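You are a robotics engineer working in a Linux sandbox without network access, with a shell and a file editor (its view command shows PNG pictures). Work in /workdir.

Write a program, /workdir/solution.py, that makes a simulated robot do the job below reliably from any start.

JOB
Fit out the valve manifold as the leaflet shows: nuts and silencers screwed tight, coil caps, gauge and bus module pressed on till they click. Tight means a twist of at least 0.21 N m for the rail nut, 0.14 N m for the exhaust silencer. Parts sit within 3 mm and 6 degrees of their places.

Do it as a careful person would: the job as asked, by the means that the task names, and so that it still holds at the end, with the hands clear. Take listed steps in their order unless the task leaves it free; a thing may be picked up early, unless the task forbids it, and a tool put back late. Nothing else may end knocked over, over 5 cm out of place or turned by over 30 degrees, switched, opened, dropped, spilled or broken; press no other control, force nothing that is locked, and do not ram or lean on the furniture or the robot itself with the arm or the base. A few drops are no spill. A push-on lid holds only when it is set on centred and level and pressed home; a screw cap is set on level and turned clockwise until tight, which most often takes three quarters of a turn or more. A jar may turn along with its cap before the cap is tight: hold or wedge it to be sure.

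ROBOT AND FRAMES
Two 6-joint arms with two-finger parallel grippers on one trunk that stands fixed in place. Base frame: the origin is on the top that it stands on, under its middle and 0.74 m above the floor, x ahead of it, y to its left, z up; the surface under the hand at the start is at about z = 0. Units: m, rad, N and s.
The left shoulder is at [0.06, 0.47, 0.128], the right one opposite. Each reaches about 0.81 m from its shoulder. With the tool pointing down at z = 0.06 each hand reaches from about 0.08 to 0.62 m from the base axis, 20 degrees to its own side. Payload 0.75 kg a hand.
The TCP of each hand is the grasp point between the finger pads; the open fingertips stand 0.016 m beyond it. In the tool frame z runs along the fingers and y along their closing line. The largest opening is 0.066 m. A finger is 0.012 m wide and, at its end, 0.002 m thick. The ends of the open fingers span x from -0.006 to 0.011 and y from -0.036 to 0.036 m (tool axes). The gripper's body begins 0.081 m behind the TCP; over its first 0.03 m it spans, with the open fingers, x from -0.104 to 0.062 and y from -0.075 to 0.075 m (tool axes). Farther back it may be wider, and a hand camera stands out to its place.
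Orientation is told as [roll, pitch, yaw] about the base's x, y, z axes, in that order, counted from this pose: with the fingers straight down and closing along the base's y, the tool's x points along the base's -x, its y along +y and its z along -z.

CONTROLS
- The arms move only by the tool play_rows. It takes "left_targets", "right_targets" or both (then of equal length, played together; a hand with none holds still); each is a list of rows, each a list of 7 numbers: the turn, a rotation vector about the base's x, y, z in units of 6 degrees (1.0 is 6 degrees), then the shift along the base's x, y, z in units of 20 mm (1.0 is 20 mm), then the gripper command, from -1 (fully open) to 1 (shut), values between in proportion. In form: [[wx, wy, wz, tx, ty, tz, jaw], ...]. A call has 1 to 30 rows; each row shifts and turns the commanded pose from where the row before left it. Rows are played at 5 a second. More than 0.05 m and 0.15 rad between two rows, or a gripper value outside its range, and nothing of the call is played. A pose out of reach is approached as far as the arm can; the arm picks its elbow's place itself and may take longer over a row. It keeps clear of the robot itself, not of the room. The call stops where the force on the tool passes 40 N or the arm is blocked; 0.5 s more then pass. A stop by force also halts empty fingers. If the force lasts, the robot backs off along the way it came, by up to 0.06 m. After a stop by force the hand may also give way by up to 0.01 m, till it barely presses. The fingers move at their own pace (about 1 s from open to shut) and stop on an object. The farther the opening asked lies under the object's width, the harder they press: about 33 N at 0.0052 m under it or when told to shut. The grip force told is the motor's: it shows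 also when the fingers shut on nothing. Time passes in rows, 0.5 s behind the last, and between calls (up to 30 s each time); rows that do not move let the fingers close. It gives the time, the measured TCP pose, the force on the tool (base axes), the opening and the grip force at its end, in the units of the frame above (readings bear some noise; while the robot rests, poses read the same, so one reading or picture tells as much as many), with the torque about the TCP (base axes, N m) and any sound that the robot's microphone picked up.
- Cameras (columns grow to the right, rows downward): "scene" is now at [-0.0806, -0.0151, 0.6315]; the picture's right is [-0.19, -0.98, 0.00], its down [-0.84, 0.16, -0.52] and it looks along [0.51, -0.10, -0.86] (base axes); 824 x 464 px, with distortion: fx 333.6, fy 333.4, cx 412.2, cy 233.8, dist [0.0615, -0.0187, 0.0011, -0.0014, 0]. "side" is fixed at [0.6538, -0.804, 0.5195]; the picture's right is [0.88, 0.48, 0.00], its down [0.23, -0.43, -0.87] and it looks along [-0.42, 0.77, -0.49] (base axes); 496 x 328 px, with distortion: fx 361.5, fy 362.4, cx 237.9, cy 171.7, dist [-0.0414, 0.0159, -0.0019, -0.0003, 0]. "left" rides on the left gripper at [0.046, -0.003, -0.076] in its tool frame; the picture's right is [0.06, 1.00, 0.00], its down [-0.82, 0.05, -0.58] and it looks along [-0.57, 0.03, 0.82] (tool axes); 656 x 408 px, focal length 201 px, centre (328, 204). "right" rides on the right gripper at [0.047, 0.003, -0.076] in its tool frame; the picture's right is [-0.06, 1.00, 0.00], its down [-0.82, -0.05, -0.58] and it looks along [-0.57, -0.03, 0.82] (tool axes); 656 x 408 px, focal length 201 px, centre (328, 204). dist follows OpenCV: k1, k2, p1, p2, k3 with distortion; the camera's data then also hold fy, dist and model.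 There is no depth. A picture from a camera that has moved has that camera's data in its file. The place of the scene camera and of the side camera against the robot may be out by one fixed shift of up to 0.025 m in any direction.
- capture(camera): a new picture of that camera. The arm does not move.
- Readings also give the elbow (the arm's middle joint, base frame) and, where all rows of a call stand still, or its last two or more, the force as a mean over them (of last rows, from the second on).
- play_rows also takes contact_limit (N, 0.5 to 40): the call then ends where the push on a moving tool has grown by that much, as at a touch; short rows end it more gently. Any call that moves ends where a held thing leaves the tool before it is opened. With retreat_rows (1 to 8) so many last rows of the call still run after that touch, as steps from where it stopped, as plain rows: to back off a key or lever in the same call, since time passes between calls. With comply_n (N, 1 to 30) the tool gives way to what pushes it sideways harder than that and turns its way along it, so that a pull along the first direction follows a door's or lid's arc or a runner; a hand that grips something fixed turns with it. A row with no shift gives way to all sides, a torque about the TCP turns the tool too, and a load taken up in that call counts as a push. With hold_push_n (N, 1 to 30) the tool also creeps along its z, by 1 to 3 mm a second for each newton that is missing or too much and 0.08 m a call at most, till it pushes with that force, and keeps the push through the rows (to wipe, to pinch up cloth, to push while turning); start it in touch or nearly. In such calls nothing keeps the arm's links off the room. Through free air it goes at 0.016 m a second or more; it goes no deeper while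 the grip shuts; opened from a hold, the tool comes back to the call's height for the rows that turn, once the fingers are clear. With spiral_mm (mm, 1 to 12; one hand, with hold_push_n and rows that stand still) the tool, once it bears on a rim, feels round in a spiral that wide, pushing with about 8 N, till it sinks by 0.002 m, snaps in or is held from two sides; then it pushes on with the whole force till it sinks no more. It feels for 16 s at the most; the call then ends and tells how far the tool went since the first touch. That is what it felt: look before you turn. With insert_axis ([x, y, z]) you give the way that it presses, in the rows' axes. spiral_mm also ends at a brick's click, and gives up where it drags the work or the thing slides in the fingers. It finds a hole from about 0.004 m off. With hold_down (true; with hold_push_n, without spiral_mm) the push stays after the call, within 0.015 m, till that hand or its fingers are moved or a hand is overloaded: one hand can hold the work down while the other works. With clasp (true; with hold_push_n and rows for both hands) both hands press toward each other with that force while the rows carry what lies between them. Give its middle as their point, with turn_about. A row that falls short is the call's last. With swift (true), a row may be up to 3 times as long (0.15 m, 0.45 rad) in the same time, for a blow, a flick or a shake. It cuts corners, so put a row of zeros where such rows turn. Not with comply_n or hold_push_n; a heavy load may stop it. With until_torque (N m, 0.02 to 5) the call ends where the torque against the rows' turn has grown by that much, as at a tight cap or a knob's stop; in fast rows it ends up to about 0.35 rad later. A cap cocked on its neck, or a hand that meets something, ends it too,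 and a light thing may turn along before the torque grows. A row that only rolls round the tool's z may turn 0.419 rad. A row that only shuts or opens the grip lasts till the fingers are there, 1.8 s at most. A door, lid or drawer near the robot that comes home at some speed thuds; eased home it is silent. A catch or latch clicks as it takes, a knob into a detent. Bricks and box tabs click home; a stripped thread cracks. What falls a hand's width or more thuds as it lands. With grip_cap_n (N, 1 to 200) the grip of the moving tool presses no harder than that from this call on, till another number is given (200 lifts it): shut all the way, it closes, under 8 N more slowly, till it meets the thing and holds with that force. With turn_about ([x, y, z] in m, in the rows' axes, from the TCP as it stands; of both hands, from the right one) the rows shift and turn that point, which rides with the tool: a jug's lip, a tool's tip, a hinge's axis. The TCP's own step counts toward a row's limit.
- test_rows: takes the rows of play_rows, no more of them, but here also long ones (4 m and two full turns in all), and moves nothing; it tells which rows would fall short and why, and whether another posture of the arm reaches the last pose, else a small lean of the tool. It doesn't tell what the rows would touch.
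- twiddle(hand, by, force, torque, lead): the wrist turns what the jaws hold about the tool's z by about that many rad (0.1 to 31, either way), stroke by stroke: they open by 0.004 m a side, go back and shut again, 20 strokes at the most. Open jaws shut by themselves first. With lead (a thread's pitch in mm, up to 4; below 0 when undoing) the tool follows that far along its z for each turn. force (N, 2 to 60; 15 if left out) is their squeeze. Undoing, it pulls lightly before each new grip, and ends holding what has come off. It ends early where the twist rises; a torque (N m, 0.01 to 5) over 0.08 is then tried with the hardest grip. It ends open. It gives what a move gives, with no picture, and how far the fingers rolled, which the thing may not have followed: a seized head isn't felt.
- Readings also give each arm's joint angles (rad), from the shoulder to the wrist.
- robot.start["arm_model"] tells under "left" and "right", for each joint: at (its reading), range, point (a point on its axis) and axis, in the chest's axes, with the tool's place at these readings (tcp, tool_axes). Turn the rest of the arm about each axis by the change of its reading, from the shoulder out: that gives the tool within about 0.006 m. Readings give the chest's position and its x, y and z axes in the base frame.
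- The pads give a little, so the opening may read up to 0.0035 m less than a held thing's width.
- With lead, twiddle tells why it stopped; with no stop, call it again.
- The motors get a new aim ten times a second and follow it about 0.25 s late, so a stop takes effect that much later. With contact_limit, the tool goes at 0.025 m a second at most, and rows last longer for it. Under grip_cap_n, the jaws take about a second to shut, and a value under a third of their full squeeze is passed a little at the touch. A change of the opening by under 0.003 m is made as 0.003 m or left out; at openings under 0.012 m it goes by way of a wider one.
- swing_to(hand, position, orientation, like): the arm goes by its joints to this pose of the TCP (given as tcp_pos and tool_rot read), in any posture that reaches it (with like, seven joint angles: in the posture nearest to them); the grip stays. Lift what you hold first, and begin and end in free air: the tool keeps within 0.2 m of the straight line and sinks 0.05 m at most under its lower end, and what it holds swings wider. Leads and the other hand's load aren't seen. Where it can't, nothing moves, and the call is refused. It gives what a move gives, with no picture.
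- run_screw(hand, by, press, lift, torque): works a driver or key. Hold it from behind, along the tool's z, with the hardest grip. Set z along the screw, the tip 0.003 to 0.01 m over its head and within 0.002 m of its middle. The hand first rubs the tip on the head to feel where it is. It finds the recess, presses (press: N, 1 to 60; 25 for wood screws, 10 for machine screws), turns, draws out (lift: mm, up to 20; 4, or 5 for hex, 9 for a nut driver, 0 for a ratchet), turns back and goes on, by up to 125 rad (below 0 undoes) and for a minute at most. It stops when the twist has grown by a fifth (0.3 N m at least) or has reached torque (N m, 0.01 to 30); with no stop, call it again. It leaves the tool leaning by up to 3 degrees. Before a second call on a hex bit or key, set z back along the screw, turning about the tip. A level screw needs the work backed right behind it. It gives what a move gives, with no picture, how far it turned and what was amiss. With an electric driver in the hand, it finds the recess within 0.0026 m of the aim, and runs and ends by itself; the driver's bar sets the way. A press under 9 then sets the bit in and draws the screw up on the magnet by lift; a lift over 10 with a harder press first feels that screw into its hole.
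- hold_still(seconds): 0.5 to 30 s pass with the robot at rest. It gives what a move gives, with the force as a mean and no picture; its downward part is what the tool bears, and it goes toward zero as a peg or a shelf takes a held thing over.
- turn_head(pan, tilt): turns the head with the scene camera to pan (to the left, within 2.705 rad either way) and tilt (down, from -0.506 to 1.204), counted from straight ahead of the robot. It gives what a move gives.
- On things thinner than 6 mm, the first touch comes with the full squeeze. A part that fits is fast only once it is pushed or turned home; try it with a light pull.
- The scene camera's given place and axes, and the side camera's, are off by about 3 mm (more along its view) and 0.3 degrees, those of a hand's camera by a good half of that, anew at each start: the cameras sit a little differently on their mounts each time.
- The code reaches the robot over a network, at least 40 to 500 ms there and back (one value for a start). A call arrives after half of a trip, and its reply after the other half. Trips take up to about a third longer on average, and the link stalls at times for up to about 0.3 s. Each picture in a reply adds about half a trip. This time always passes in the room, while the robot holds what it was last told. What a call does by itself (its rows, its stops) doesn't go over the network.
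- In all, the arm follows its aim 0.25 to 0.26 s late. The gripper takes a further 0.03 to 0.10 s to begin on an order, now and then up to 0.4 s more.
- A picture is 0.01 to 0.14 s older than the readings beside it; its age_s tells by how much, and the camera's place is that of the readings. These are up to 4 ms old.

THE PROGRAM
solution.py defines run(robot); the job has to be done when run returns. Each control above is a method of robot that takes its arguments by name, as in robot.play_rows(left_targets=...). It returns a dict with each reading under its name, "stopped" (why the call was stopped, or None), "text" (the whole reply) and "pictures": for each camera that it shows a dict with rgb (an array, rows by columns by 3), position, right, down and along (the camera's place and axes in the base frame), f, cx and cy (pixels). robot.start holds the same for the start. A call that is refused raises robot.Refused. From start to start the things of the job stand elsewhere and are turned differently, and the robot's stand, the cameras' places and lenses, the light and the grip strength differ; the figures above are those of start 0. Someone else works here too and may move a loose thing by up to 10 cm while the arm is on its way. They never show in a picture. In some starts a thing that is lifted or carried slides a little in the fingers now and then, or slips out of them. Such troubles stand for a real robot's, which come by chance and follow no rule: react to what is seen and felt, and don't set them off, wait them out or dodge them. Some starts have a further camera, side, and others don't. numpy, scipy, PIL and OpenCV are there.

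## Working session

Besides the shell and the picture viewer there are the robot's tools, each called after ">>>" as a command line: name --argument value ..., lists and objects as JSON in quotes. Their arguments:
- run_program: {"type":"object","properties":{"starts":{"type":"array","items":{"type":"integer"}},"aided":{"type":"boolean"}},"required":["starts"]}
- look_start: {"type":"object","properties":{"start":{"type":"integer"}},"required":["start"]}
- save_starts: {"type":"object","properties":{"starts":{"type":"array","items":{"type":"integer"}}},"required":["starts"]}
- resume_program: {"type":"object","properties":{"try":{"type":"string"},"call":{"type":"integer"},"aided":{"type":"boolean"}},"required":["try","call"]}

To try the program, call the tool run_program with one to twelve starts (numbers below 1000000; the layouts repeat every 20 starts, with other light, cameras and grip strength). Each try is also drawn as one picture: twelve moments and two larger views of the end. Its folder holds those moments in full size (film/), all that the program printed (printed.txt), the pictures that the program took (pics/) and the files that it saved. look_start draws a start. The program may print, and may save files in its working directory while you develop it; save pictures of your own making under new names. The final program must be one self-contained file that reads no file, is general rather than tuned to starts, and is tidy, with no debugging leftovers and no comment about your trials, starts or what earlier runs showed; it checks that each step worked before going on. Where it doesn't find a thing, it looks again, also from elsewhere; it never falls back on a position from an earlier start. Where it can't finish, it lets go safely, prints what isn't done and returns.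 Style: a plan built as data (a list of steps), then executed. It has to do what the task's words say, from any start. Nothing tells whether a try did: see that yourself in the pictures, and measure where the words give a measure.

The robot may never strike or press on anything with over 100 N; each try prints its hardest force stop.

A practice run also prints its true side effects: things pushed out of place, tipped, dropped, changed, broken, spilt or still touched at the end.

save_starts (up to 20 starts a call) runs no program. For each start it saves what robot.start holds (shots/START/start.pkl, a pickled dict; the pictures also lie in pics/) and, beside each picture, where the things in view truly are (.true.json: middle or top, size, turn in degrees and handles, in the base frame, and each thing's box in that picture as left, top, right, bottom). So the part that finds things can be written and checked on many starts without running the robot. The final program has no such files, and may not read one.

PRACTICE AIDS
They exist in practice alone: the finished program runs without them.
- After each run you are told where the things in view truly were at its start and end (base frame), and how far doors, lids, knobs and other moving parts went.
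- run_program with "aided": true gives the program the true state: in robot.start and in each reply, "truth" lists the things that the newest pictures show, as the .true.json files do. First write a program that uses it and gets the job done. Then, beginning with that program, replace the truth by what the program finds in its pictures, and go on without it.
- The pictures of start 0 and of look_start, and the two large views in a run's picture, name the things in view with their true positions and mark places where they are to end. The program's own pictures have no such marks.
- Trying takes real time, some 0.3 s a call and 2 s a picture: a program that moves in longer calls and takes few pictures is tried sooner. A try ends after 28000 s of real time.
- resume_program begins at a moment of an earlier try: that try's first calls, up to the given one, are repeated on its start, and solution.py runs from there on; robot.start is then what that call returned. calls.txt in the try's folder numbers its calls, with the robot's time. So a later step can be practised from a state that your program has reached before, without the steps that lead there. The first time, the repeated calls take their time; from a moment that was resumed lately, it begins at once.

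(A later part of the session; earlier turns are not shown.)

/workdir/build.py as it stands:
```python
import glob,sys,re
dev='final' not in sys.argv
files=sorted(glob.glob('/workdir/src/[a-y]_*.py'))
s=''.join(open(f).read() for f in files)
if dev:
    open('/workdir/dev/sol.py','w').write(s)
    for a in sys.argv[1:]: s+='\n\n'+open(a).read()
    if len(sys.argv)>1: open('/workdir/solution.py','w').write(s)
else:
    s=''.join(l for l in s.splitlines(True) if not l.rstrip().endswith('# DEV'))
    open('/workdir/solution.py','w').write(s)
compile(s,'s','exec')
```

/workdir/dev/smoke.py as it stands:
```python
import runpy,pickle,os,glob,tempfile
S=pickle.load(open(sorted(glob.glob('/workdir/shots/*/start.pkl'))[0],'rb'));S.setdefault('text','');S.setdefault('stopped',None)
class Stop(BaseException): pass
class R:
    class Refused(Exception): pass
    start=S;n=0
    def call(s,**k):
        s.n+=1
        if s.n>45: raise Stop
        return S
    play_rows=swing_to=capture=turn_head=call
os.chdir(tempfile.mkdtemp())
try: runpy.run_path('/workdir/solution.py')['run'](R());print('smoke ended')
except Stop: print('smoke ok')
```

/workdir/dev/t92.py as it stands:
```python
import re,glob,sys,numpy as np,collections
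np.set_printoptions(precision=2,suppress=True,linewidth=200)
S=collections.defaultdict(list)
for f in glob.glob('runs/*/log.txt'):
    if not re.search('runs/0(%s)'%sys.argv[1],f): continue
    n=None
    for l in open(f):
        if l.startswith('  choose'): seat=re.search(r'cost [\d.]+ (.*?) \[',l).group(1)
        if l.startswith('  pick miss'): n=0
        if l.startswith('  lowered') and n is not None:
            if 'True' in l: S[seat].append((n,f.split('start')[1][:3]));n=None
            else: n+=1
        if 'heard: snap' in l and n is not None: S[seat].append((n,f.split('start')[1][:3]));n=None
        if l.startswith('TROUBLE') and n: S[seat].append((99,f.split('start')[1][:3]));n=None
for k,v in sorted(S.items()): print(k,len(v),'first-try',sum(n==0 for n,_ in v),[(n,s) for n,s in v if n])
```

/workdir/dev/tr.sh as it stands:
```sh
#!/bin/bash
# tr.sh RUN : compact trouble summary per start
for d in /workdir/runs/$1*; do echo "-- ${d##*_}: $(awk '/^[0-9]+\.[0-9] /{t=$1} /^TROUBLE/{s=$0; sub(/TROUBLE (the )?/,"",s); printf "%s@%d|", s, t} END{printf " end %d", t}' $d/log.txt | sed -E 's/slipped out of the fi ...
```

>>> run_program --starts '[240,241,242,243,244,245,246,247,248,249,250,251]' --aided true

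```text
start 240: the program ran to its end; ended at 1795 s after 1396 calls; force stops 0; side effects: none; picture: runs/034_start240/film.png
truly, at the start (base frame, m): blue valve middle [0.396, 0.154, 0.019], turned -156.0 degrees; green valve middle [0.152, 0.025, 0.019], turned 64.0 degrees; blue valve middle [0.129, 0.171, 0.019], turned -66.0 degrees; blanking plate middle [0.158, 0.34, 0.017], turned -28.0 degrees; green valve middle [0.217, 0.048, 0.019], turned -21.0 degrees; blue valve middle [0.304, 0.198, 0.019], turned -111.0 degrees; clamp rail middle [0.43, -0.163, 0.006], turned -87.0 degrees; coil cap middle [0.246, -0.396, 0.013], turned -30.0 degrees; coil cap middle [0.113, -0.357, 0.013], turned -103.0 degrees; coil cap middle [0.226, -0.224, 0.013], turned 50.0 degrees; coil cap middle [0.233, -0.034, 0.013], turned -165.0 degrees; coil cap middle [0.206, -0.398, 0.013], turned -24.0 degrees; rail nut middle [0.374, 0.228, 0.008], turned 166.0 degrees; rail nut middle [0.472, 0.067, 0.008], turned -10.0 degrees; exhaust silencer middle [0.342, -0.322, 0.024], turned -80.0 degrees; exhaust silencer middle [0.292, -0.507, 0.024], turned -31.0 degrees
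truly, at the end (base frame, m): blue valve middle [0.315, -0.083, 0.047], turned -90.0 degrees; green valve middle [0.315, -0.151, 0.047], turned -90.0 degrees; blue valve middle [0.315, -0.185, 0.047], turned -90.0 degrees; blanking plate middle [0.315, -0.117, 0.045], turned -90.0 degrees; green valve middle [0.315, -0.049, 0.047], turned -91.0 degrees; blue valve middle [0.315, -0.015, 0.047], turned -90.0 degrees; clamp rail middle [0.303, -0.1, 0.068], turned 90.0 degrees; coil cap middle [0.33, -0.083, 0.071], turned -90.0 degrees; coil cap middle [0.33, -0.185, 0.071], turned 180.0 degrees; coil cap middle [0.33, -0.015, 0.071], turned -90.0 degrees; coil cap middle [0.33, -0.049, 0.071], turned -91.0 degrees; coil cap middle [0.33, -0.151, 0.071], turned -90.0 degrees; rail nut middle [0.302, 0.022, 0.082], turned -171.0 degrees; rail nut middle [0.302, -0.222, 0.082], turned -83.0 degrees; exhaust silencer middle [0.377, -0.145, 0.043], turned -69.0 degrees; exhaust silencer middle [0.377, -0.21, 0.043], turned -106.0 degrees
set on blue valve (station 1): the blue valve is not where it was
The manifold is fitted out.

start 241: the program ran to its end; ended at 1416 s after 1368 calls; force stops 1, the hardest at 40 N; side effects: none; picture: runs/034_start241/film.png
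truly, at the start (base frame, m): blue valve middle [0.167, 0.024, 0.019], turned 86.0 degrees; green valve middle [0.293, 0.204, 0.019], turned -66.0 degrees; blue valve middle [0.17, 0.113, 0.019], turned 71.0 degrees; blanking plate middle [0.38, 0.374, 0.017], turned -33.0 degrees; green valve middle [0.438, 0.242, 0.019], turned -129.0 degrees; blue valve middle [0.257, 0.385, 0.019], turned -11.0 degrees; clamp rail middle [0.439, 0.011, 0.006], turned -90.0 degrees; coil cap middle [0.222, -0.277, 0.013], turned -168.0 degrees; coil cap middle [0.511, -0.106, 0.013], turned 16.0 degrees; coil cap middle [0.392, -0.178, 0.013], turned -168.0 degrees; coil cap middle [0.343, -0.364, 0.013], turned 95.0 degrees; coil cap middle [0.244, -0.217, 0.013], turned -163.0 degrees; rail nut middle [0.496, 0.014, 0.008], turned 37.0 degrees; rail nut middle [0.643, 0.254, 0.008], turned -145.0 degrees; exhaust silencer middle [0.205, -0.099, 0.024], turned -158.0 degrees; exhaust silencer middle [0.223, -0.348, 0.024], turned -26.0 degrees
truly, at the end (base frame, m): blue valve middle [0.315, 0.017, 0.047], turned -90.0 degrees; green valve middle [0.315, -0.051, 0.047], turned -90.0 degrees; blue valve middle [0.315, 0.085, 0.047], turned -90.0 degrees; blanking plate middle [0.315, -0.017, 0.045], turned -90.0 degrees; green valve middle [0.315, 0.051, 0.047], turned -90.0 degrees; blue valve middle [0.315, -0.085, 0.047], turned -90.0 degrees; clamp rail middle [0.302, 0.001, 0.068], turned -90.0 degrees; coil cap middle [0.33, -0.085, 0.071], turned -91.0 degrees; coil cap middle [0.33, 0.051, 0.071], turned 91.0 degrees; coil cap middle [0.33, 0.085, 0.071], turned -90.0 degrees; coil cap middle [0.33, 0.017, 0.071], turned 89.0 degrees; coil cap middle [0.33,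 -0.051, 0.071], turned 180.0 degrees; rail nut middle [0.302, -0.122, 0.082], turned -43.0 degrees; rail nut middle [0.302, 0.122, 0.082], turned 141.0 degrees; exhaust silencer middle [0.377, -0.045, 0.043], turned -89.0 degrees; exhaust silencer middle [0.377, -0.11, 0.043], turned -166.0 degrees
The manifold is fitted out.

start 242: the program ran to its end; ended at 1783 s after 1481 calls; force stops 0; side effects: none; picture: runs/034_start242/film.png
truly, at the start (base frame, m): blue valve middle [0.233, 0.151, 0.019], turned -148.0 degrees; green valve middle [0.246, 0.373, 0.019], turned 130.0 degrees; blue valve middle [-0.007, 0.132, 0.019], turned -87.0 degrees; blanking plate middle [0.108, 0.174, 0.017], turned -77.0 degrees; green valve middle [0.356, 0.269, 0.019], turned -20.0 degrees; blue valve middle [0.338, 0.166, 0.019], turned -127.0 degrees; clamp rail middle [0.426, -0.08, 0.006], turned 92.0 degrees; coil cap middle [0.272, -0.236, 0.013], turned -85.0 degrees; coil cap middle [0.171, -0.096, 0.013], turned 106.0 degrees; coil cap middle [0.518, -0.361, 0.013], turned -101.0 degrees; coil cap middle [0.468, -0.114, 0.013], turned -151.0 degrees; coil cap middle [0.399, -0.245, 0.013], turned 60.0 degrees; rail nut middle [0.129, 0.025, 0.008], turned -61.0 degrees; rail nut middle [0.384, 0.092, 0.008], turned 141.0 degrees; exhaust silencer middle [0.118, -0.347, 0.024], turned 17.0 degrees; exhaust silencer middle [0.479, -0.206, 0.024], turned 72.0 degrees
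truly, at the end (base frame, m): blue valve middle [0.265, -0.135, 0.047], turned -90.0 degrees; green valve middle [0.265, -0.101, 0.047], turned -90.0 degrees; blue valve middle [0.265, -0.033, 0.047], turned -90.0 degrees; blanking plate middle [0.265, -0.067, 0.045], turned -90.0 degrees; green valve middle [0.265, 0.001, 0.047], turned -90.0 degrees; blue valve middle [0.265, 0.035, 0.047], turned -90.0 degrees; clamp rail middle [0.252, -0.049, 0.068], turned 90.0 degrees; coil cap middle [0.28, 0.001, 0.071], turned 0.0 degrees; coil cap middle [0.28, 0.035, 0.071], turned 0.0 degrees; coil cap middle [0.28, -0.033, 0.071], turned 180.0 degrees; coil cap middle [0.28, -0.135, 0.071], turned 90.0 degrees; coil cap middle [0.28, -0.101, 0.071], turned 89.0 degrees; rail nut middle [0.252, -0.172, 0.082], turned -71.0 degrees; rail nut middle [0.252, 0.072, 0.082], turned 65.0 degrees; exhaust silencer middle [0.327, -0.16, 0.043], turned 10.0 degrees; exhaust silencer middle [0.327, -0.095, 0.043], turned 121.0 degrees
The manifold is fitted out.

start 243: the program ran to its end; ended at 1315 s after 1090 calls; force stops 0; side effects: none; picture: runs/034_start243/film.png
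truly, at the start (base frame, m): blue valve middle [0.13, -0.028, 0.019], turned -140.0 degrees; green valve middle [0.47, 0.143, 0.019], turned 168.0 degrees; blue valve middle [0.31, 0.238, 0.019], turned 15.0 degrees; blanking plate middle [0.423, 0.36, 0.017], turned -79.0 degrees; green valve middle [0.251, 0.245, 0.019], turned 174.0 degrees; blue valve middle [0.416, 0.234, 0.019], turned 92.0 degrees; clamp rail middle [0.419, 0.053, 0.006], turned -93.0 degrees; coil cap middle [0.454, -0.212, 0.013], turned -100.0 degrees; coil cap middle [0.185, -0.108, 0.013], turned -1.0 degrees; coil cap middle [0.262, -0.29, 0.013], turned 60.0 degrees; coil cap middle [0.039, -0.301, 0.013], turned 127.0 degrees; coil cap middle [0.376, -0.062, 0.013], turned -123.0 degrees; rail nut middle [0.132, 0.113, 0.008], turned -173.0 degrees; rail nut middle [0.052, 0.143, 0.008], turned 33.0 degrees; exhaust silencer middle [0.122, -0.212, 0.024], turned -50.0 degrees; exhaust silencer middle [0.213, -0.328, 0.024], turned 140.0 degrees
truly, at the end (base frame, m): blue valve middle [0.265, 0.085, 0.047], turned -90.0 degrees; green valve middle [0.265, -0.051, 0.047], turned -90.0 degrees; blue valve middle [0.265, 0.017, 0.047], turned -90.0 degrees; blanking plate middle [0.265, -0.017, 0.045], turned -90.0 degrees; green valve middle [0.265, 0.051, 0.047], turned -90.0 degrees; blue valve middle [0.265, -0.085, 0.047], turned -90.0 degrees; clamp rail middle [0.252, 0.0, 0.068], turned -90.0 degrees; coil cap middle [0.28, 0.051, 0.071], turned 0.0 degrees; coil cap middle [0.28, 0.085, 0.071], turned -90.0 degrees; coil cap middle [0.28, 0.017, 0.071], turned 89.0 degrees; coil cap middle [0.28, -0.051, 0.071], turned 0.0 degrees; coil cap middle [0.28, -0.085, 0.071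], turned 0.0 degrees; rail nut middle [0.252, 0.122, 0.082], turned -163.0 degrees; rail nut middle [0.252, -0.122, 0.082], turned -67.0 degrees; exhaust silencer middle [0.327, -0.045, 0.043], turned 2.0 degrees; exhaust silencer middle [0.327, -0.11, 0.043], turned 29.0 degrees
The manifold is fitted out.

start 244: the program ran to its end; ended at 1848 s after 1299 calls; force stops 0; side effects: none; picture: runs/034_start244/film.png
truly, at the start (base frame, m): blue valve middle [0.18, 0.017, 0.019], turned 4.0 degrees; green valve middle [0.366, 0.278, 0.019], turned 113.0 degrees; blue valve middle [0.475, 0.245, 0.019], turned -163.0 degrees; blanking plate middle [0.503, 0.355, 0.017], turned -88.0 degrees; green valve middle [0.234, 0.217, 0.019], turned -3.0 degrees; blue valve middle [0.498, 0.12, 0.019], turned 114.0 degrees; clamp rail middle [0.443, -0.072, 0.006], turned -81.0 degrees; coil cap middle [0.464, -0.398, 0.013], turned 35.0 degrees; coil cap middle [0.232, -0.329, 0.013], turned -1.0 degrees; coil cap middle [0.247, -0.221, 0.013], turned -176.0 degrees; coil cap middle [0.371, -0.409, 0.013], turned 146.0 degrees; coil cap middle [0.194, -0.069, 0.013], turned 111.0 degrees; rail nut middle [0.123, 0.304, 0.008], turned -125.0 degrees; rail nut middle [0.319, 0.35, 0.008], turned 126.0 degrees; exhaust silencer middle [0.622, -0.284, 0.024], turned 171.0 degrees; exhaust silencer middle [0.362, -0.362, 0.024], turned 98.0 degrees
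truly, at the end (base frame, m): blue valve middle [0.315, 0.017, 0.047], turned -90.0 degrees; green valve middle [0.315, -0.051, 0.047], turned -90.0 degrees; blue valve middle [0.315, 0.085, 0.047], turned -90.0 degrees; blanking plate middle [0.315, -0.017, 0.045], turned -90.0 degrees; green valve middle [0.315, 0.051, 0.047], turned -90.0 degrees; blue valve middle [0.315, -0.085, 0.047], turned -90.0 degrees; clamp rail middle [0.302, 0.001, 0.068], turned -90.0 degrees; coil cap middle [0.33, -0.051, 0.071], turned 0.0 degrees; coil cap middle [0.33, -0.085, 0.071], turned 90.0 degrees; coil cap middle [0.33, 0.051, 0.071], turned -90.0 degrees; coil cap middle [0.33, 0.017, 0.071], turned 90.0 degrees; coil cap middle [0.33, 0.085, 0.071], turned -90.0 degrees; rail nut middle [0.302, -0.122, 0.082], turned 158.0 degrees; rail nut middle [0.302, 0.122, 0.082], turned 35.0 degrees; exhaust silencer middle [0.377, -0.11, 0.043], turned -42.0 degrees; exhaust silencer middle [0.377, -0.045, 0.043], turned 124.0 degrees
set on rail nut (stud 2): the rail nut is not where it was
The manifold is fitted out.

start 245: the program ran to its end; ended at 1514 s after 1306 calls; force stops 0; side effects: none; picture: runs/034_start245/film.png
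truly, at the start (base frame, m): blue valve middle [0.34, 0.506, 0.019], turned 72.0 degrees; green valve middle [0.447, 0.318, 0.019], turned -45.0 degrees; blue valve middle [0.328, 0.57, 0.019], turned -154.0 degrees; blanking plate middle [0.446, 0.212, 0.017], turned 44.0 degrees; green valve middle [0.153, 0.157, 0.019], turned -60.0 degrees; blue valve middle [0.161, 0.295, 0.019], turned 98.0 degrees; clamp rail middle [0.448, 0.021, 0.006], turned -95.0 degrees; coil cap middle [0.246, -0.182, 0.013], turned -108.0 degrees; coil cap middle [0.396, -0.204, 0.013], turned -10.0 degrees; coil cap middle [0.16, -0.215, 0.013], turned 96.0 degrees; coil cap middle [0.219, -0.258, 0.013], turned 39.0 degrees; coil cap middle [0.28, -0.223, 0.013], turned -9.0 degrees; rail nut middle [0.427, 0.384, 0.008], turned -77.0 degrees; rail nut middle [0.362, 0.435, 0.008], turned 79.0 degrees; exhaust silencer middle [0.124, 0.004, 0.024], turned 136.0 degrees; exhaust silencer middle [0.385, -0.069, 0.024], turned 145.0 degrees
truly, at the end (base frame, m): blue valve middle [0.265, 0.117, 0.047], turned -90.0 degrees; green valve middle [0.265, 0.151, 0.047], turned -89.0 degrees; blue valve middle [0.265, 0.185, 0.047], turned -90.0 degrees; blanking plate middle [0.265, 0.083, 0.045], turned -90.0 degrees; green valve middle [0.265, 0.049, 0.047], turned -90.0 degrees; blue valve middle [0.265, 0.015, 0.047], turned -90.0 degrees; clamp rail middle [0.253, 0.1, 0.068], turned -90.0 degrees; coil cap middle [0.28, 0.185, 0.071], turned -90.0 degrees; coil cap middle [0.28, 0.117, 0.071], turned 0.0 degrees; coil cap middle [0.28, 0.151, 0.071], turned 90.0 degrees; coil cap middle [0.28, 0.015, 0.071], turned 0.0 degrees; coil cap middle [0.28, 0.049, 0.071], turned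 -1.0 degrees; rail nut middle [0.252, 0.222, 0.082], turned -46.0 degrees; rail nut middle [0.252, -0.022, 0.082], turned -11.0 degrees; exhaust silencer middle [0.327, 0.055, 0.043], turned 32.0 degrees; exhaust silencer middle [0.327, -0.01, 0.043], turned -171.0 degrees
The manifold is fitted out.

start 246: the program ran to its end; ended at 1403 s after 1132 calls; force stops 0; side effects: none; picture: runs/034_start246/film.png
truly, at the start (base frame, m): blue valve middle [0.554, 0.316, 0.019], turned -56.0 degrees; green valve middle [0.279, 0.454, 0.019], turned 82.0 degrees; blue valve middle [0.363, 0.26, 0.019], turned -87.0 degrees; blanking plate middle [0.191, 0.336, 0.017], turned -12.0 degrees; green valve middle [0.641, 0.375, 0.019], turned -91.0 degrees; blue valve middle [0.3, 0.33, 0.019], turned -67.0 degrees; clamp rail middle [0.442, -0.006, 0.006], turned -84.0 degrees; coil cap middle [0.339, -0.277, 0.013], turned 170.0 degrees; coil cap middle [0.25, -0.014, 0.013], turned 136.0 degrees; coil cap middle [0.364, -0.17, 0.013], turned -125.0 degrees; coil cap middle [0.152, -0.279, 0.013], turned 4.0 degrees; coil cap middle [0.084, -0.118, 0.013], turned -30.0 degrees; rail nut middle [0.498, 0.189, 0.008], turned -116.0 degrees; rail nut middle [0.228, 0.131, 0.008], turned -176.0 degrees; exhaust silencer middle [0.227, -0.237, 0.024], turned -75.0 degrees; exhaust silencer middle [0.183, 0.044, 0.024], turned 3.0 degrees
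truly, at the end (base frame, m): blue valve middle [0.315, -0.035, 0.047], turned -90.0 degrees; green valve middle [0.315, 0.101, 0.047], turned -90.0 degrees; blue valve middle [0.315, 0.135, 0.047], turned -90.0 degrees; blanking plate middle [0.315, 0.033, 0.045], turned -91.0 degrees; green valve middle [0.315, -0.001, 0.047], turned -90.0 degrees; blue valve middle [0.315, 0.067, 0.047], turned -90.0 degrees; clamp rail middle [0.302, 0.051, 0.068], turned -90.0 degrees; coil cap middle [0.33, 0.101, 0.071], turned 180.0 degrees; coil cap middle [0.33, -0.035, 0.071], turned 90.0 degrees; coil cap middle [0.33, -0.001, 0.071], turned -90.0 degrees; coil cap middle [0.33, 0.067, 0.071], turned -90.0 degrees; coil cap middle [0.33, 0.135, 0.071], turned -90.0 degrees; rail nut middle [0.302, -0.072, 0.082], turned 164.0 degrees; rail nut middle [0.302, 0.172, 0.082], turned 117.0 degrees; exhaust silencer middle [0.377, -0.06, 0.043], turned -35.0 degrees; exhaust silencer middle [0.377, 0.005, 0.043], turned -119.0 degrees
set on clamp rail (the studs): the clamp rail is not where it was
The manifold is fitted out.

start 247: the program ran to its end; ended at 1313 s after 1294 calls; force stops 0; side effects: none; picture: runs/034_start247/film.png
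truly, at the start (base frame, m): blue valve middle [0.591, 0.283, 0.019], turned 12.0 degrees; green valve middle [0.252, 0.364, 0.019], turned 145.0 degrees; blue valve middle [0.251, 0.426, 0.019], turned -82.0 degrees; blanking plate middle [0.264, 0.261, 0.017], turned 140.0 degrees; green valve middle [0.446, 0.311, 0.019], turned 139.0 degrees; blue valve middle [0.091, 0.288, 0.019], turned -153.0 degrees; clamp rail middle [0.468, 0.047, 0.006], turned -96.0 degrees; coil cap middle [0.185, -0.209, 0.013], turned 57.0 degrees; coil cap middle [0.358, -0.246, 0.013], turned 138.0 degrees; coil cap middle [0.238, -0.155, 0.013], turned 39.0 degrees; coil cap middle [0.254, -0.258, 0.013], turned -60.0 degrees; coil cap middle [0.348, -0.333, 0.013], turned -13.0 degrees; rail nut middle [0.26, 0.201, 0.008], turned -69.0 degrees; rail nut middle [0.328, 0.428, 0.008], turned 61.0 degrees; exhaust silencer middle [0.447, -0.313, 0.024], turned -77.0 degrees; exhaust silencer middle [0.238, -0.417, 0.024], turned -146.0 degrees
truly, at the end (base frame, m): blue valve middle [0.315, 0.017, 0.047], turned -90.0 degrees; green valve middle [0.315, -0.051, 0.047], turned -90.0 degrees; blue valve middle [0.315, 0.085, 0.047], turned -90.0 degrees; blanking plate middle [0.315, -0.017, 0.045], turned -90.0 degrees; green valve middle [0.315, 0.051, 0.047], turned -91.0 degrees; blue valve middle [0.315, -0.085, 0.047], turned -90.0 degrees; clamp rail middle [0.302, 0.0, 0.068], turned -90.0 degrees; coil cap middle [0.33, 0.017, 0.071], turned -1.0 degrees; coil cap middle [0.33, -0.085, 0.071], turned 179.0 degrees; coil cap middle [0.33, 0.085, 0.071], turned 180.0 degrees; coil cap middle [0.33, -0.051, 0.071], turned -90.0 degrees; coil cap middle [0.33, 0.051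, 0.071], turned 91.0 degrees; rail nut middle [0.302, 0.122, 0.082], turned -65.0 degrees; rail nut middle [0.302, -0.122, 0.082], turned -27.0 degrees; exhaust silencer middle [0.377, -0.045, 0.043], turned -46.0 degrees; exhaust silencer middle [0.377, -0.11, 0.043], turned -112.0 degrees
The manifold is fitted out.

start 248: the program ran to its end; ended at 1440 s after 1463 calls; force stops 0; side effects: none; picture: runs/034_start248/film.png
truly, at the start (base frame, m): blue valve middle [0.343, 0.363, 0.019], turned -36.0 degrees; green valve middle [0.097, 0.315, 0.019], turned 142.0 degrees; blue valve middle [0.101, 0.091, 0.019], turned 174.0 degrees; blanking plate middle [0.093, 0.22, 0.017], turned 146.0 degrees; green valve middle [0.189, 0.042, 0.019], turned -25.0 degrees; blue valve middle [0.268, 0.191, 0.019], turned -173.0 degrees; clamp rail middle [0.515, -0.041, 0.006], turned 84.0 degrees; coil cap middle [0.183, -0.536, 0.013], turned 10.0 degrees; coil cap middle [0.436, -0.348, 0.013], turned 148.0 degrees; coil cap middle [0.306, -0.312, 0.013], turned 58.0 degrees; coil cap middle [0.191, -0.094, 0.013], turned -40.0 degrees; coil cap middle [0.318, -0.385, 0.013], turned -17.0 degrees; rail nut middle [0.433, -0.006, 0.008], turned 53.0 degrees; rail nut middle [0.517, 0.193, 0.008], turned 9.0 degrees; exhaust silencer middle [0.364, -0.602, 0.024], turned -4.0 degrees; exhaust silencer middle [0.219, -0.361, 0.024], turned -139.0 degrees
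truly, at the end (base frame, m): blue valve middle [0.315, -0.015, 0.047], turned -89.0 degrees; green valve middle [0.315, -0.151, 0.047], turned -90.0 degrees; blue valve middle [0.315, -0.083, 0.047], turned -90.0 degrees; blanking plate middle [0.315, -0.117, 0.045], turned -90.0 degrees; green valve middle [0.315, -0.049, 0.047], turned -90.0 degrees; blue valve middle [0.315, -0.185, 0.047], turned -90.0 degrees; clamp rail middle [0.302, -0.1, 0.068], turned 90.0 degrees; coil cap middle [0.33, -0.185, 0.071], turned 0.0 degrees; coil cap middle [0.33, -0.151, 0.071], turned 0.0 degrees; coil cap middle [0.33, -0.083, 0.071], turned 90.0 degrees; coil cap middle [0.33, -0.015, 0.071], turned 180.0 degrees; coil cap middle [0.33, -0.049, 0.071], turned 0.0 degrees; rail nut middle [0.302, -0.222, 0.082], turned 53.0 degrees; rail nut middle [0.302, 0.022, 0.082], turned -74.0 degrees; exhaust silencer middle [0.377, -0.145, 0.043], turned 30.0 degrees; exhaust silencer middle [0.377, -0.21, 0.043], turned 75.0 degrees
The manifold is fitted out.

start 249: the program ran to its end; ended at 1303 s after 1124 calls; force stops 0; side effects: none; picture: runs/034_start249/film.png
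truly, at the start (base frame, m): blue valve middle [0.588, 0.506, 0.019], turned 161.0 degrees; green valve middle [0.339, 0.313, 0.019], turned -34.0 degrees; blue valve middle [0.225, 0.539, 0.019], turned -67.0 degrees; blanking plate middle [0.489, 0.499, 0.017], turned -157.0 degrees; green valve middle [0.274, 0.314, 0.019], turned -104.0 degrees; blue valve middle [0.386, 0.421, 0.019], turned 11.0 degrees; clamp rail middle [0.49, -0.121, 0.006], turned 69.0 degrees; coil cap middle [0.437, 0.058, 0.013], turned 63.0 degrees; coil cap middle [0.235, -0.108, 0.013], turned 161.0 degrees; coil cap middle [0.18, -0.092, 0.013], turned -139.0 degrees; coil cap middle [0.324, -0.238, 0.013], turned 91.0 degrees; coil cap middle [0.079, -0.159, 0.013], turned 155.0 degrees; rail nut middle [0.45, 0.308, 0.008], turned -23.0 degrees; rail nut middle [0.146, 0.236, 0.008], turned -161.0 degrees; exhaust silencer middle [0.461, 0.187, 0.024], turned -116.0 degrees; exhaust silencer middle [0.32, -0.085, 0.024], turned 0.0 degrees
truly, at the end (base frame, m): blue valve middle [0.315, 0.117, 0.047], turned -90.0 degrees; green valve middle [0.315, 0.049, 0.047], turned -90.0 degrees; blue valve middle [0.315, 0.015, 0.047], turned -90.0 degrees; blanking plate middle [0.315, 0.083, 0.045], turned -90.0 degrees; green valve middle [0.315, 0.151, 0.047], turned -90.0 degrees; blue valve middle [0.315, 0.185, 0.047], turned -90.0 degrees; clamp rail middle [0.302, 0.1, 0.068], turned 90.0 degrees; coil cap middle [0.33, 0.151, 0.071], turned 0.0 degrees; coil cap middle [0.33, 0.117, 0.071], turned -179.0 degrees; coil cap middle [0.33, 0.185, 0.071], turned 90.0 degrees; coil cap middle [0.331, 0.049, 0.071], turned -179.0 degrees; coil cap middle [0.33, 0.015, 0.071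], turned 90.0 degrees; rail nut middle [0.302, 0.222, 0.082], turned 24.0 degrees; rail nut middle [0.302, -0.022, 0.082], turned 36.0 degrees; exhaust silencer middle [0.377, 0.055, 0.043], turned 135.0 degrees; exhaust silencer middle [0.377, -0.01, 0.043], turned 26.0 degrees
The manifold is fitted out.

start 250: the program ran to its end; ended at 1206 s after 1126 calls; force stops 0; side effects: none; picture: runs/034_start250/film.png
truly, at the start (base frame, m): blue valve middle [0.163, 0.316, 0.019], turned 118.0 degrees; green valve middle [0.326, 0.318, 0.019], turned 153.0 degrees; blue valve middle [0.198, 0.184, 0.019], turned -59.0 degrees; blanking plate middle [0.386, 0.245, 0.017], turned -20.0 degrees; green valve middle [0.122, 0.066, 0.019], turned 10.0 degrees; blue valve middle [0.407, 0.313, 0.019], turned -91.0 degrees; clamp rail middle [0.422, 0.045, 0.006], turned -85.0 degrees; coil cap middle [0.38, -0.126, 0.013], turned -98.0 degrees; coil cap middle [0.118, -0.281, 0.013], turned 29.0 degrees; coil cap middle [0.418, -0.204, 0.013], turned 79.0 degrees; coil cap middle [0.216, -0.24, 0.013], turned 65.0 degrees; coil cap middle [0.185, -0.173, 0.013], turned 149.0 degrees; rail nut middle [0.137, -0.004, 0.008], turned -59.0 degrees; rail nut middle [0.123, 0.258, 0.008], turned 78.0 degrees; exhaust silencer middle [0.447, -0.151, 0.024], turned 158.0 degrees; exhaust silencer middle [0.142, -0.124, 0.024], turned -92.0 degrees
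truly, at the end (base frame, m): blue valve middle [0.265, -0.085, 0.047], turned -90.0 degrees; green valve middle [0.265, -0.051, 0.047], turned -90.0 degrees; blue valve middle [0.265, 0.017, 0.047], turned -90.0 degrees; blanking plate middle [0.265, -0.017, 0.045], turned -90.0 degrees; green valve middle [0.265, 0.051, 0.047], turned -90.0 degrees; blue valve middle [0.265, 0.085, 0.047], turned -90.0 degrees; clamp rail middle [0.252, 0.0, 0.068], turned -90.0 degrees; coil cap middle [0.28, -0.051, 0.071], turned -90.0 degrees; coil cap middle [0.28, -0.085, 0.071], turned 0.0 degrees; coil cap middle [0.28, 0.085, 0.071], turned 90.0 degrees; coil cap middle [0.28, 0.051, 0.071], turned 90.0 degrees; coil cap middle [0.28, 0.017, 0.071], turned 90.0 degrees; rail nut middle [0.252, 0.122, 0.082], turned -47.0 degrees; rail nut middle [0.252, -0.122, 0.082], turned 92.0 degrees; exhaust silencer middle [0.327, -0.045, 0.043], turned -147.0 degrees; exhaust silencer middle [0.327, -0.11, 0.043], turned 131.0 degrees
set on blue valve (station 3): the blue valve is not where it was
The manifold is fitted out.

start 251: the program ran to its end; ended at 1529 s after 1400 calls; force stops 0; side effects: none; picture: runs/034_start251/film.png
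truly, at the start (base frame, m): blue valve middle [0.165, 0.192, 0.019], turned 126.0 degrees; green valve middle [0.214, -0.036, 0.019], turned 151.0 degrees; blue valve middle [0.261, 0.14, 0.019], turned 50.0 degrees; blanking plate middle [0.433, 0.219, 0.017], turned -9.0 degrees; green valve middle [0.199, 0.302, 0.019], turned -59.0 degrees; blue valve middle [0.175, 0.1, 0.019], turned -130.0 degrees; clamp rail middle [0.47, -0.227, 0.006], turned -82.0 degrees; coil cap middle [0.571, -0.323, 0.013], turned -161.0 degrees; coil cap middle [0.241, -0.108, 0.013], turned -118.0 degrees; coil cap middle [0.29, -0.357, 0.013], turned -26.0 degrees; coil cap middle [0.024, -0.299, 0.013], turned -96.0 degrees; coil cap middle [0.292, -0.452, 0.013], turned -38.0 degrees; rail nut middle [0.316, 0.202, 0.008], turned 29.0 degrees; rail nut middle [0.571, 0.251, 0.008], turned 59.0 degrees; exhaust silencer middle [0.464, -0.464, 0.024], turned 65.0 degrees; exhaust silencer middle [0.228, -0.402, 0.024], turned -126.0 degrees
truly, at the end (base frame, m): blue valve middle [0.315, -0.185, 0.047], turned -90.0 degrees; green valve middle [0.315, -0.049, 0.047], turned -90.0 degrees; blue valve middle [0.315, -0.015, 0.047], turned -90.0 degrees; blanking plate middle [0.315, -0.117, 0.045], turned -90.0 degrees; green valve middle [0.315, -0.151, 0.047], turned -90.0 degrees; blue valve middle [0.315, -0.083, 0.047], turned -91.0 degrees; clamp rail middle [0.302, -0.099, 0.068], turned -90.0 degrees; coil cap middle [0.33, -0.083, 0.071], turned -90.0 degrees; coil cap middle [0.33, -0.185, 0.071], turned 0.0 degrees; coil cap middle [0.33, -0.015, 0.071], turned -90.0 degrees; coil cap middle [0.33, -0.151, 0.071], turned -180.0 degrees; coil cap middle [0.33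, -0.049, 0.071], turned 0.0 degrees; rail nut middle [0.302, 0.022, 0.082], turned -39.0 degrees; rail nut middle [0.302, -0.222, 0.082], turned -144.0 degrees; exhaust silencer middle [0.377, -0.145, 0.043], turned 104.0 degrees; exhaust silencer middle [0.377, -0.21, 0.043], turned -105.0 degrees
The manifold is fitted out.
```

```bash
cd /workdir && dev/tr.sh 034 | cut -c1-220; OMP_NUM_THREADS=1 python dev/t92.py 34; grep -c detour runs/034_*/log.txt
```

```text
-- start240: blue valve gone@97| end 1794 The manifold is fitted out.
-- start241:  end 1416 The manifold is fitted out.
-- start242:  end 1782 The manifold is fitted out.
-- start243:  end 1315 The manifold is fitted out.
-- start244: rail nut gone@772| end 1847 The manifold is fitted out.
-- start245:  end 1514 The manifold is fitted out.
-- start246: rail gone@313| end 1403 The manifold is fitted out.
-- start247:  end 1312 The manifold is fitted out.
-- start248:  end 1440 The manifold is fitted out.
-- start249:  end 1302 The manifold is fitted out.
-- start250: blue valve gone@138| end 1206 The manifold is fitted out.
-- start251:  end 1528 The manifold is fitted out.
coil 1 12 first-try 12 []
coil 2 12 first-try 9 [(1, '245'), (2, '241'), (1, '246')]
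coil 3 12 first-try 10 [(1, '243'), (1, '246')]
coil 5 12 first-try 9 [(1, '241'), (1, '242'), (1, '248')]
coil 6 12 first-try 11 [(1, '242')]
exhaust 1 12 first-try 12 []
exhaust 2 12 first-try 12 []
station 1 12 first-try 12 []
station 2 12 first-try 12 []
station 3 12 first-try 11 [(1, '244')]
station 4 12 first-try 12 []
station 5 12 first-try 10 [(1, '249'), (1, '242')]
station 6 12 first-try 11 [(2, '250')]
stud 1 12 first-try 12 []
stud 2 12 first-try 12 []
the connector 12 first-try 12 []
the gauge port 12 first-try 10 [(1, '241'), (1, '248')]
the gauge port at all 4 first-try 3 [(2, '244')]
the studs 12 first-try 10 [(1, '241'), (1, '246')]
runs/034_start240/log.txt:0
runs/034_start241/log.txt:0
runs/034_start242/log.txt:2
runs/034_start243/log.txt:1
runs/034_start244/log.txt:2
runs/034_start245/log.txt:0
runs/034_start246/log.txt:2
runs/034_start247/log.txt:0
runs/034_start248/log.txt:0
runs/034_start249/log.txt:0
runs/034_start250/log.txt:0
runs/034_start251/log.txt:2
```

```bash
cd /workdir && grep -B2 detour runs/034_*/log.txt | cut -c1-230; python build.py final && python dev/lint.py && cp solution.py bak/final034.py && wc -l solution.py
```

```text
runs/034_start242/log.txt-===== set on blue valve (station 3)
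runs/034_start242/log.txt-  choose left cost 1.2 station 3 [ -8.7 132.3  -0.8] slant 8
runs/034_start242/log.txt:  detour 1 [36.8 -1.1 23.  -0.1]
--
runs/034_start242/log.txt-  pick miss [ 0.5  0.2 -0.2] cost 1.2
runs/034_start242/log.txt-205.7 l n1 [ -7.7 133.8  23.9] F [-1. -6. 13.] Mz 0.02 op 51.5/26
runs/034_start242/log.txt:  detour 1 [32.5  0.7 30.7  0.7]
--
runs/034_start243/log.txt-  pick miss [ 0.8 -1.  -1.5] cost 6.3
runs/034_start243/log.txt-1263.5 r n1 [386.2 -68.1  22.6] F [3. 2. 0.] Mz -0.01 op 16.8/30
runs/034_start243/log.txt:  detour 2 [ 0.3  0.3 -0.1 -0.1]
--
runs/034_start244/log.txt-  pick miss [-0.6 -0.2 -0.7] cost 1.4
runs/034_start244/log.txt-503.1 r n1 [ 447.4 -108.7   15.2] F [2. 1. 7.] Mz -0.02 op 17.3/33
runs/034_start244/log.txt:  detour 2 [ 1.  1. -1. -1.]
--
runs/034_start244/log.txt-===== set on exhaust silencer (exhaust 2)
runs/034_start244/log.txt-  choose right cost 1.2 exhaust 2 [ 620.  -288.1   -0.3] slant 15
runs/034_start244/log.txt:  detour 1 [17.8 -2.  -2.  -2. ]
--
runs/034_start246/log.txt-===== set on green valve (station 5)
runs/034_start246/log.txt-  choose left cost 2.1 station 5 [642.6 371.6  -0.2] slant 15
runs/034_start246/log.txt:  detour 2 [22.7  8.9 -7.7 -7.7]
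--
runs/034_start246/log.txt-  pick miss [-0.2 -0.1 -0.3] cost 1.9
runs/034_start246/log.txt-230.5 l n1 [639.6 371.6  25.1] F [-1.  0.  6.] Mz 0.05 op 19.4/32
runs/034_start246/log.txt:  detour 1 [19.5 -1.3 -2.  -2. ]
--
runs/034_start251/log.txt-  pic 88 cpu 45
runs/034_start251/log.txt-  check rail nut 0.91 d=0.14 [570.8 252.4   0.4] moved [ 2.2 -0.6  0.5] lean 0
runs/034_start251/log.txt:  detour 1 [ 7.2 -2.  -2.  -2. ]
--
runs/034_start251/log.txt-  pick miss [ 0.  -0.1  0.9] cost 1.2
runs/034_start251/log.txt-1435.9 r n1 [ 569.8 -322.9   22.7] F [19.  4. -0.] Mz 0.07 op 17.0/31
runs/034_start251/log.txt:  detour 1 [ 4.1 -2.  -2.  -2. ]
unused globals []
unknown attrs ['Refused', 'capture', 'equations', 'neighbors', 'play_rows', 'simplices', 'start', 'swing_to', 'test_rows']
unused attrs []
long lines []
2489 solution.py
```

View /workdir/runs/034_start244/film.png

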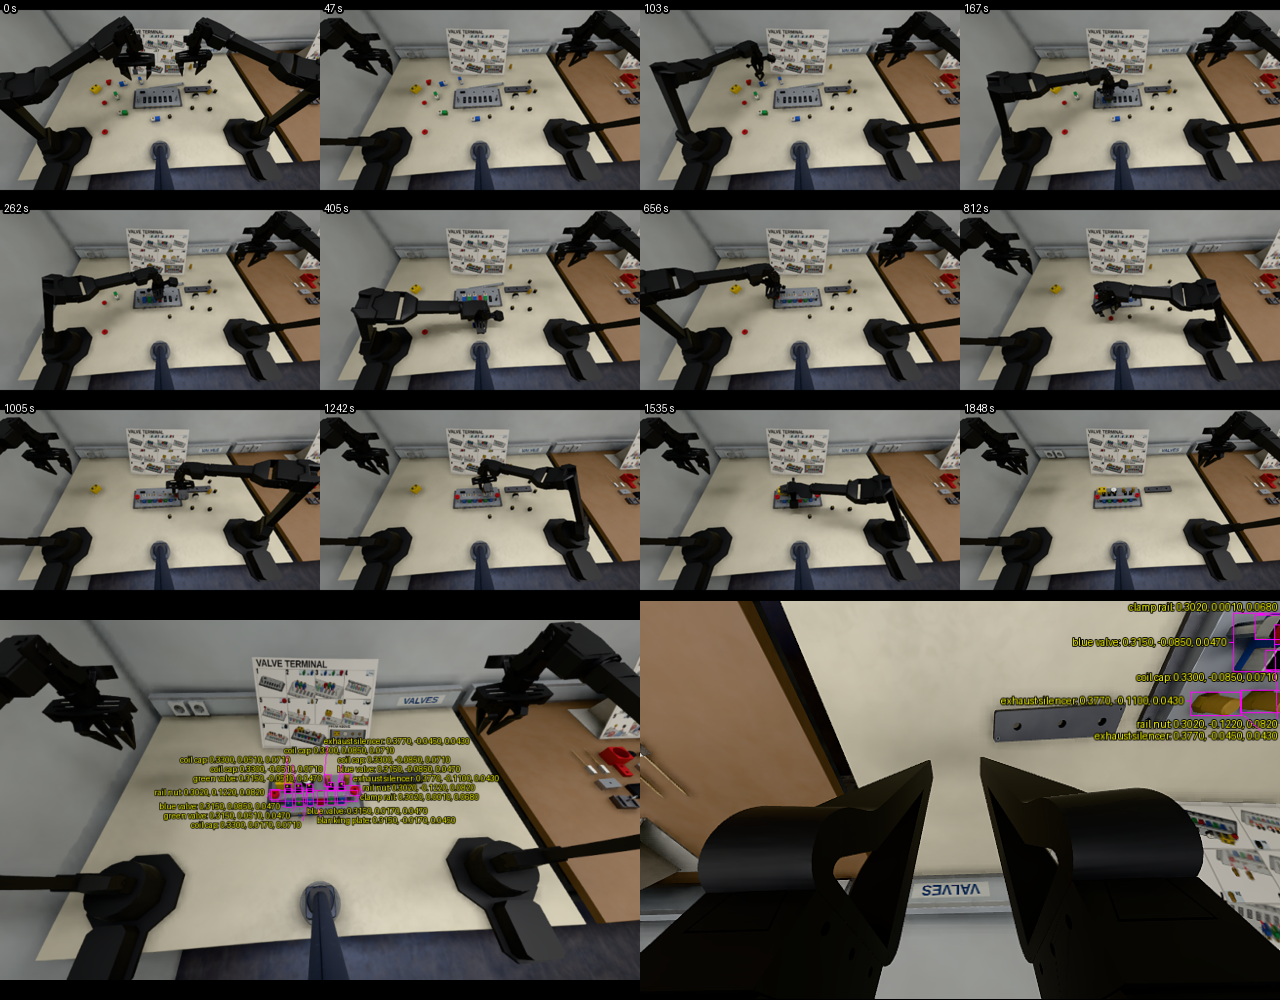

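```bash
cd /workdir && OMP_NUM_THREADS=1 python dev/smoke.py 2>&1 | tail -3; cmp solution.py bak/final034.py && grep -n "DEV\|truth\|log(" solution.py | head
```

```text
smoke ok
498:        red, green, blue = cv2.split(np.log(self.smooth + 0.08))
501:        self.tones = cv2.merge([red * damping, blue * damping, np.log(self.smooth.mean(2) + 0.08)])
```

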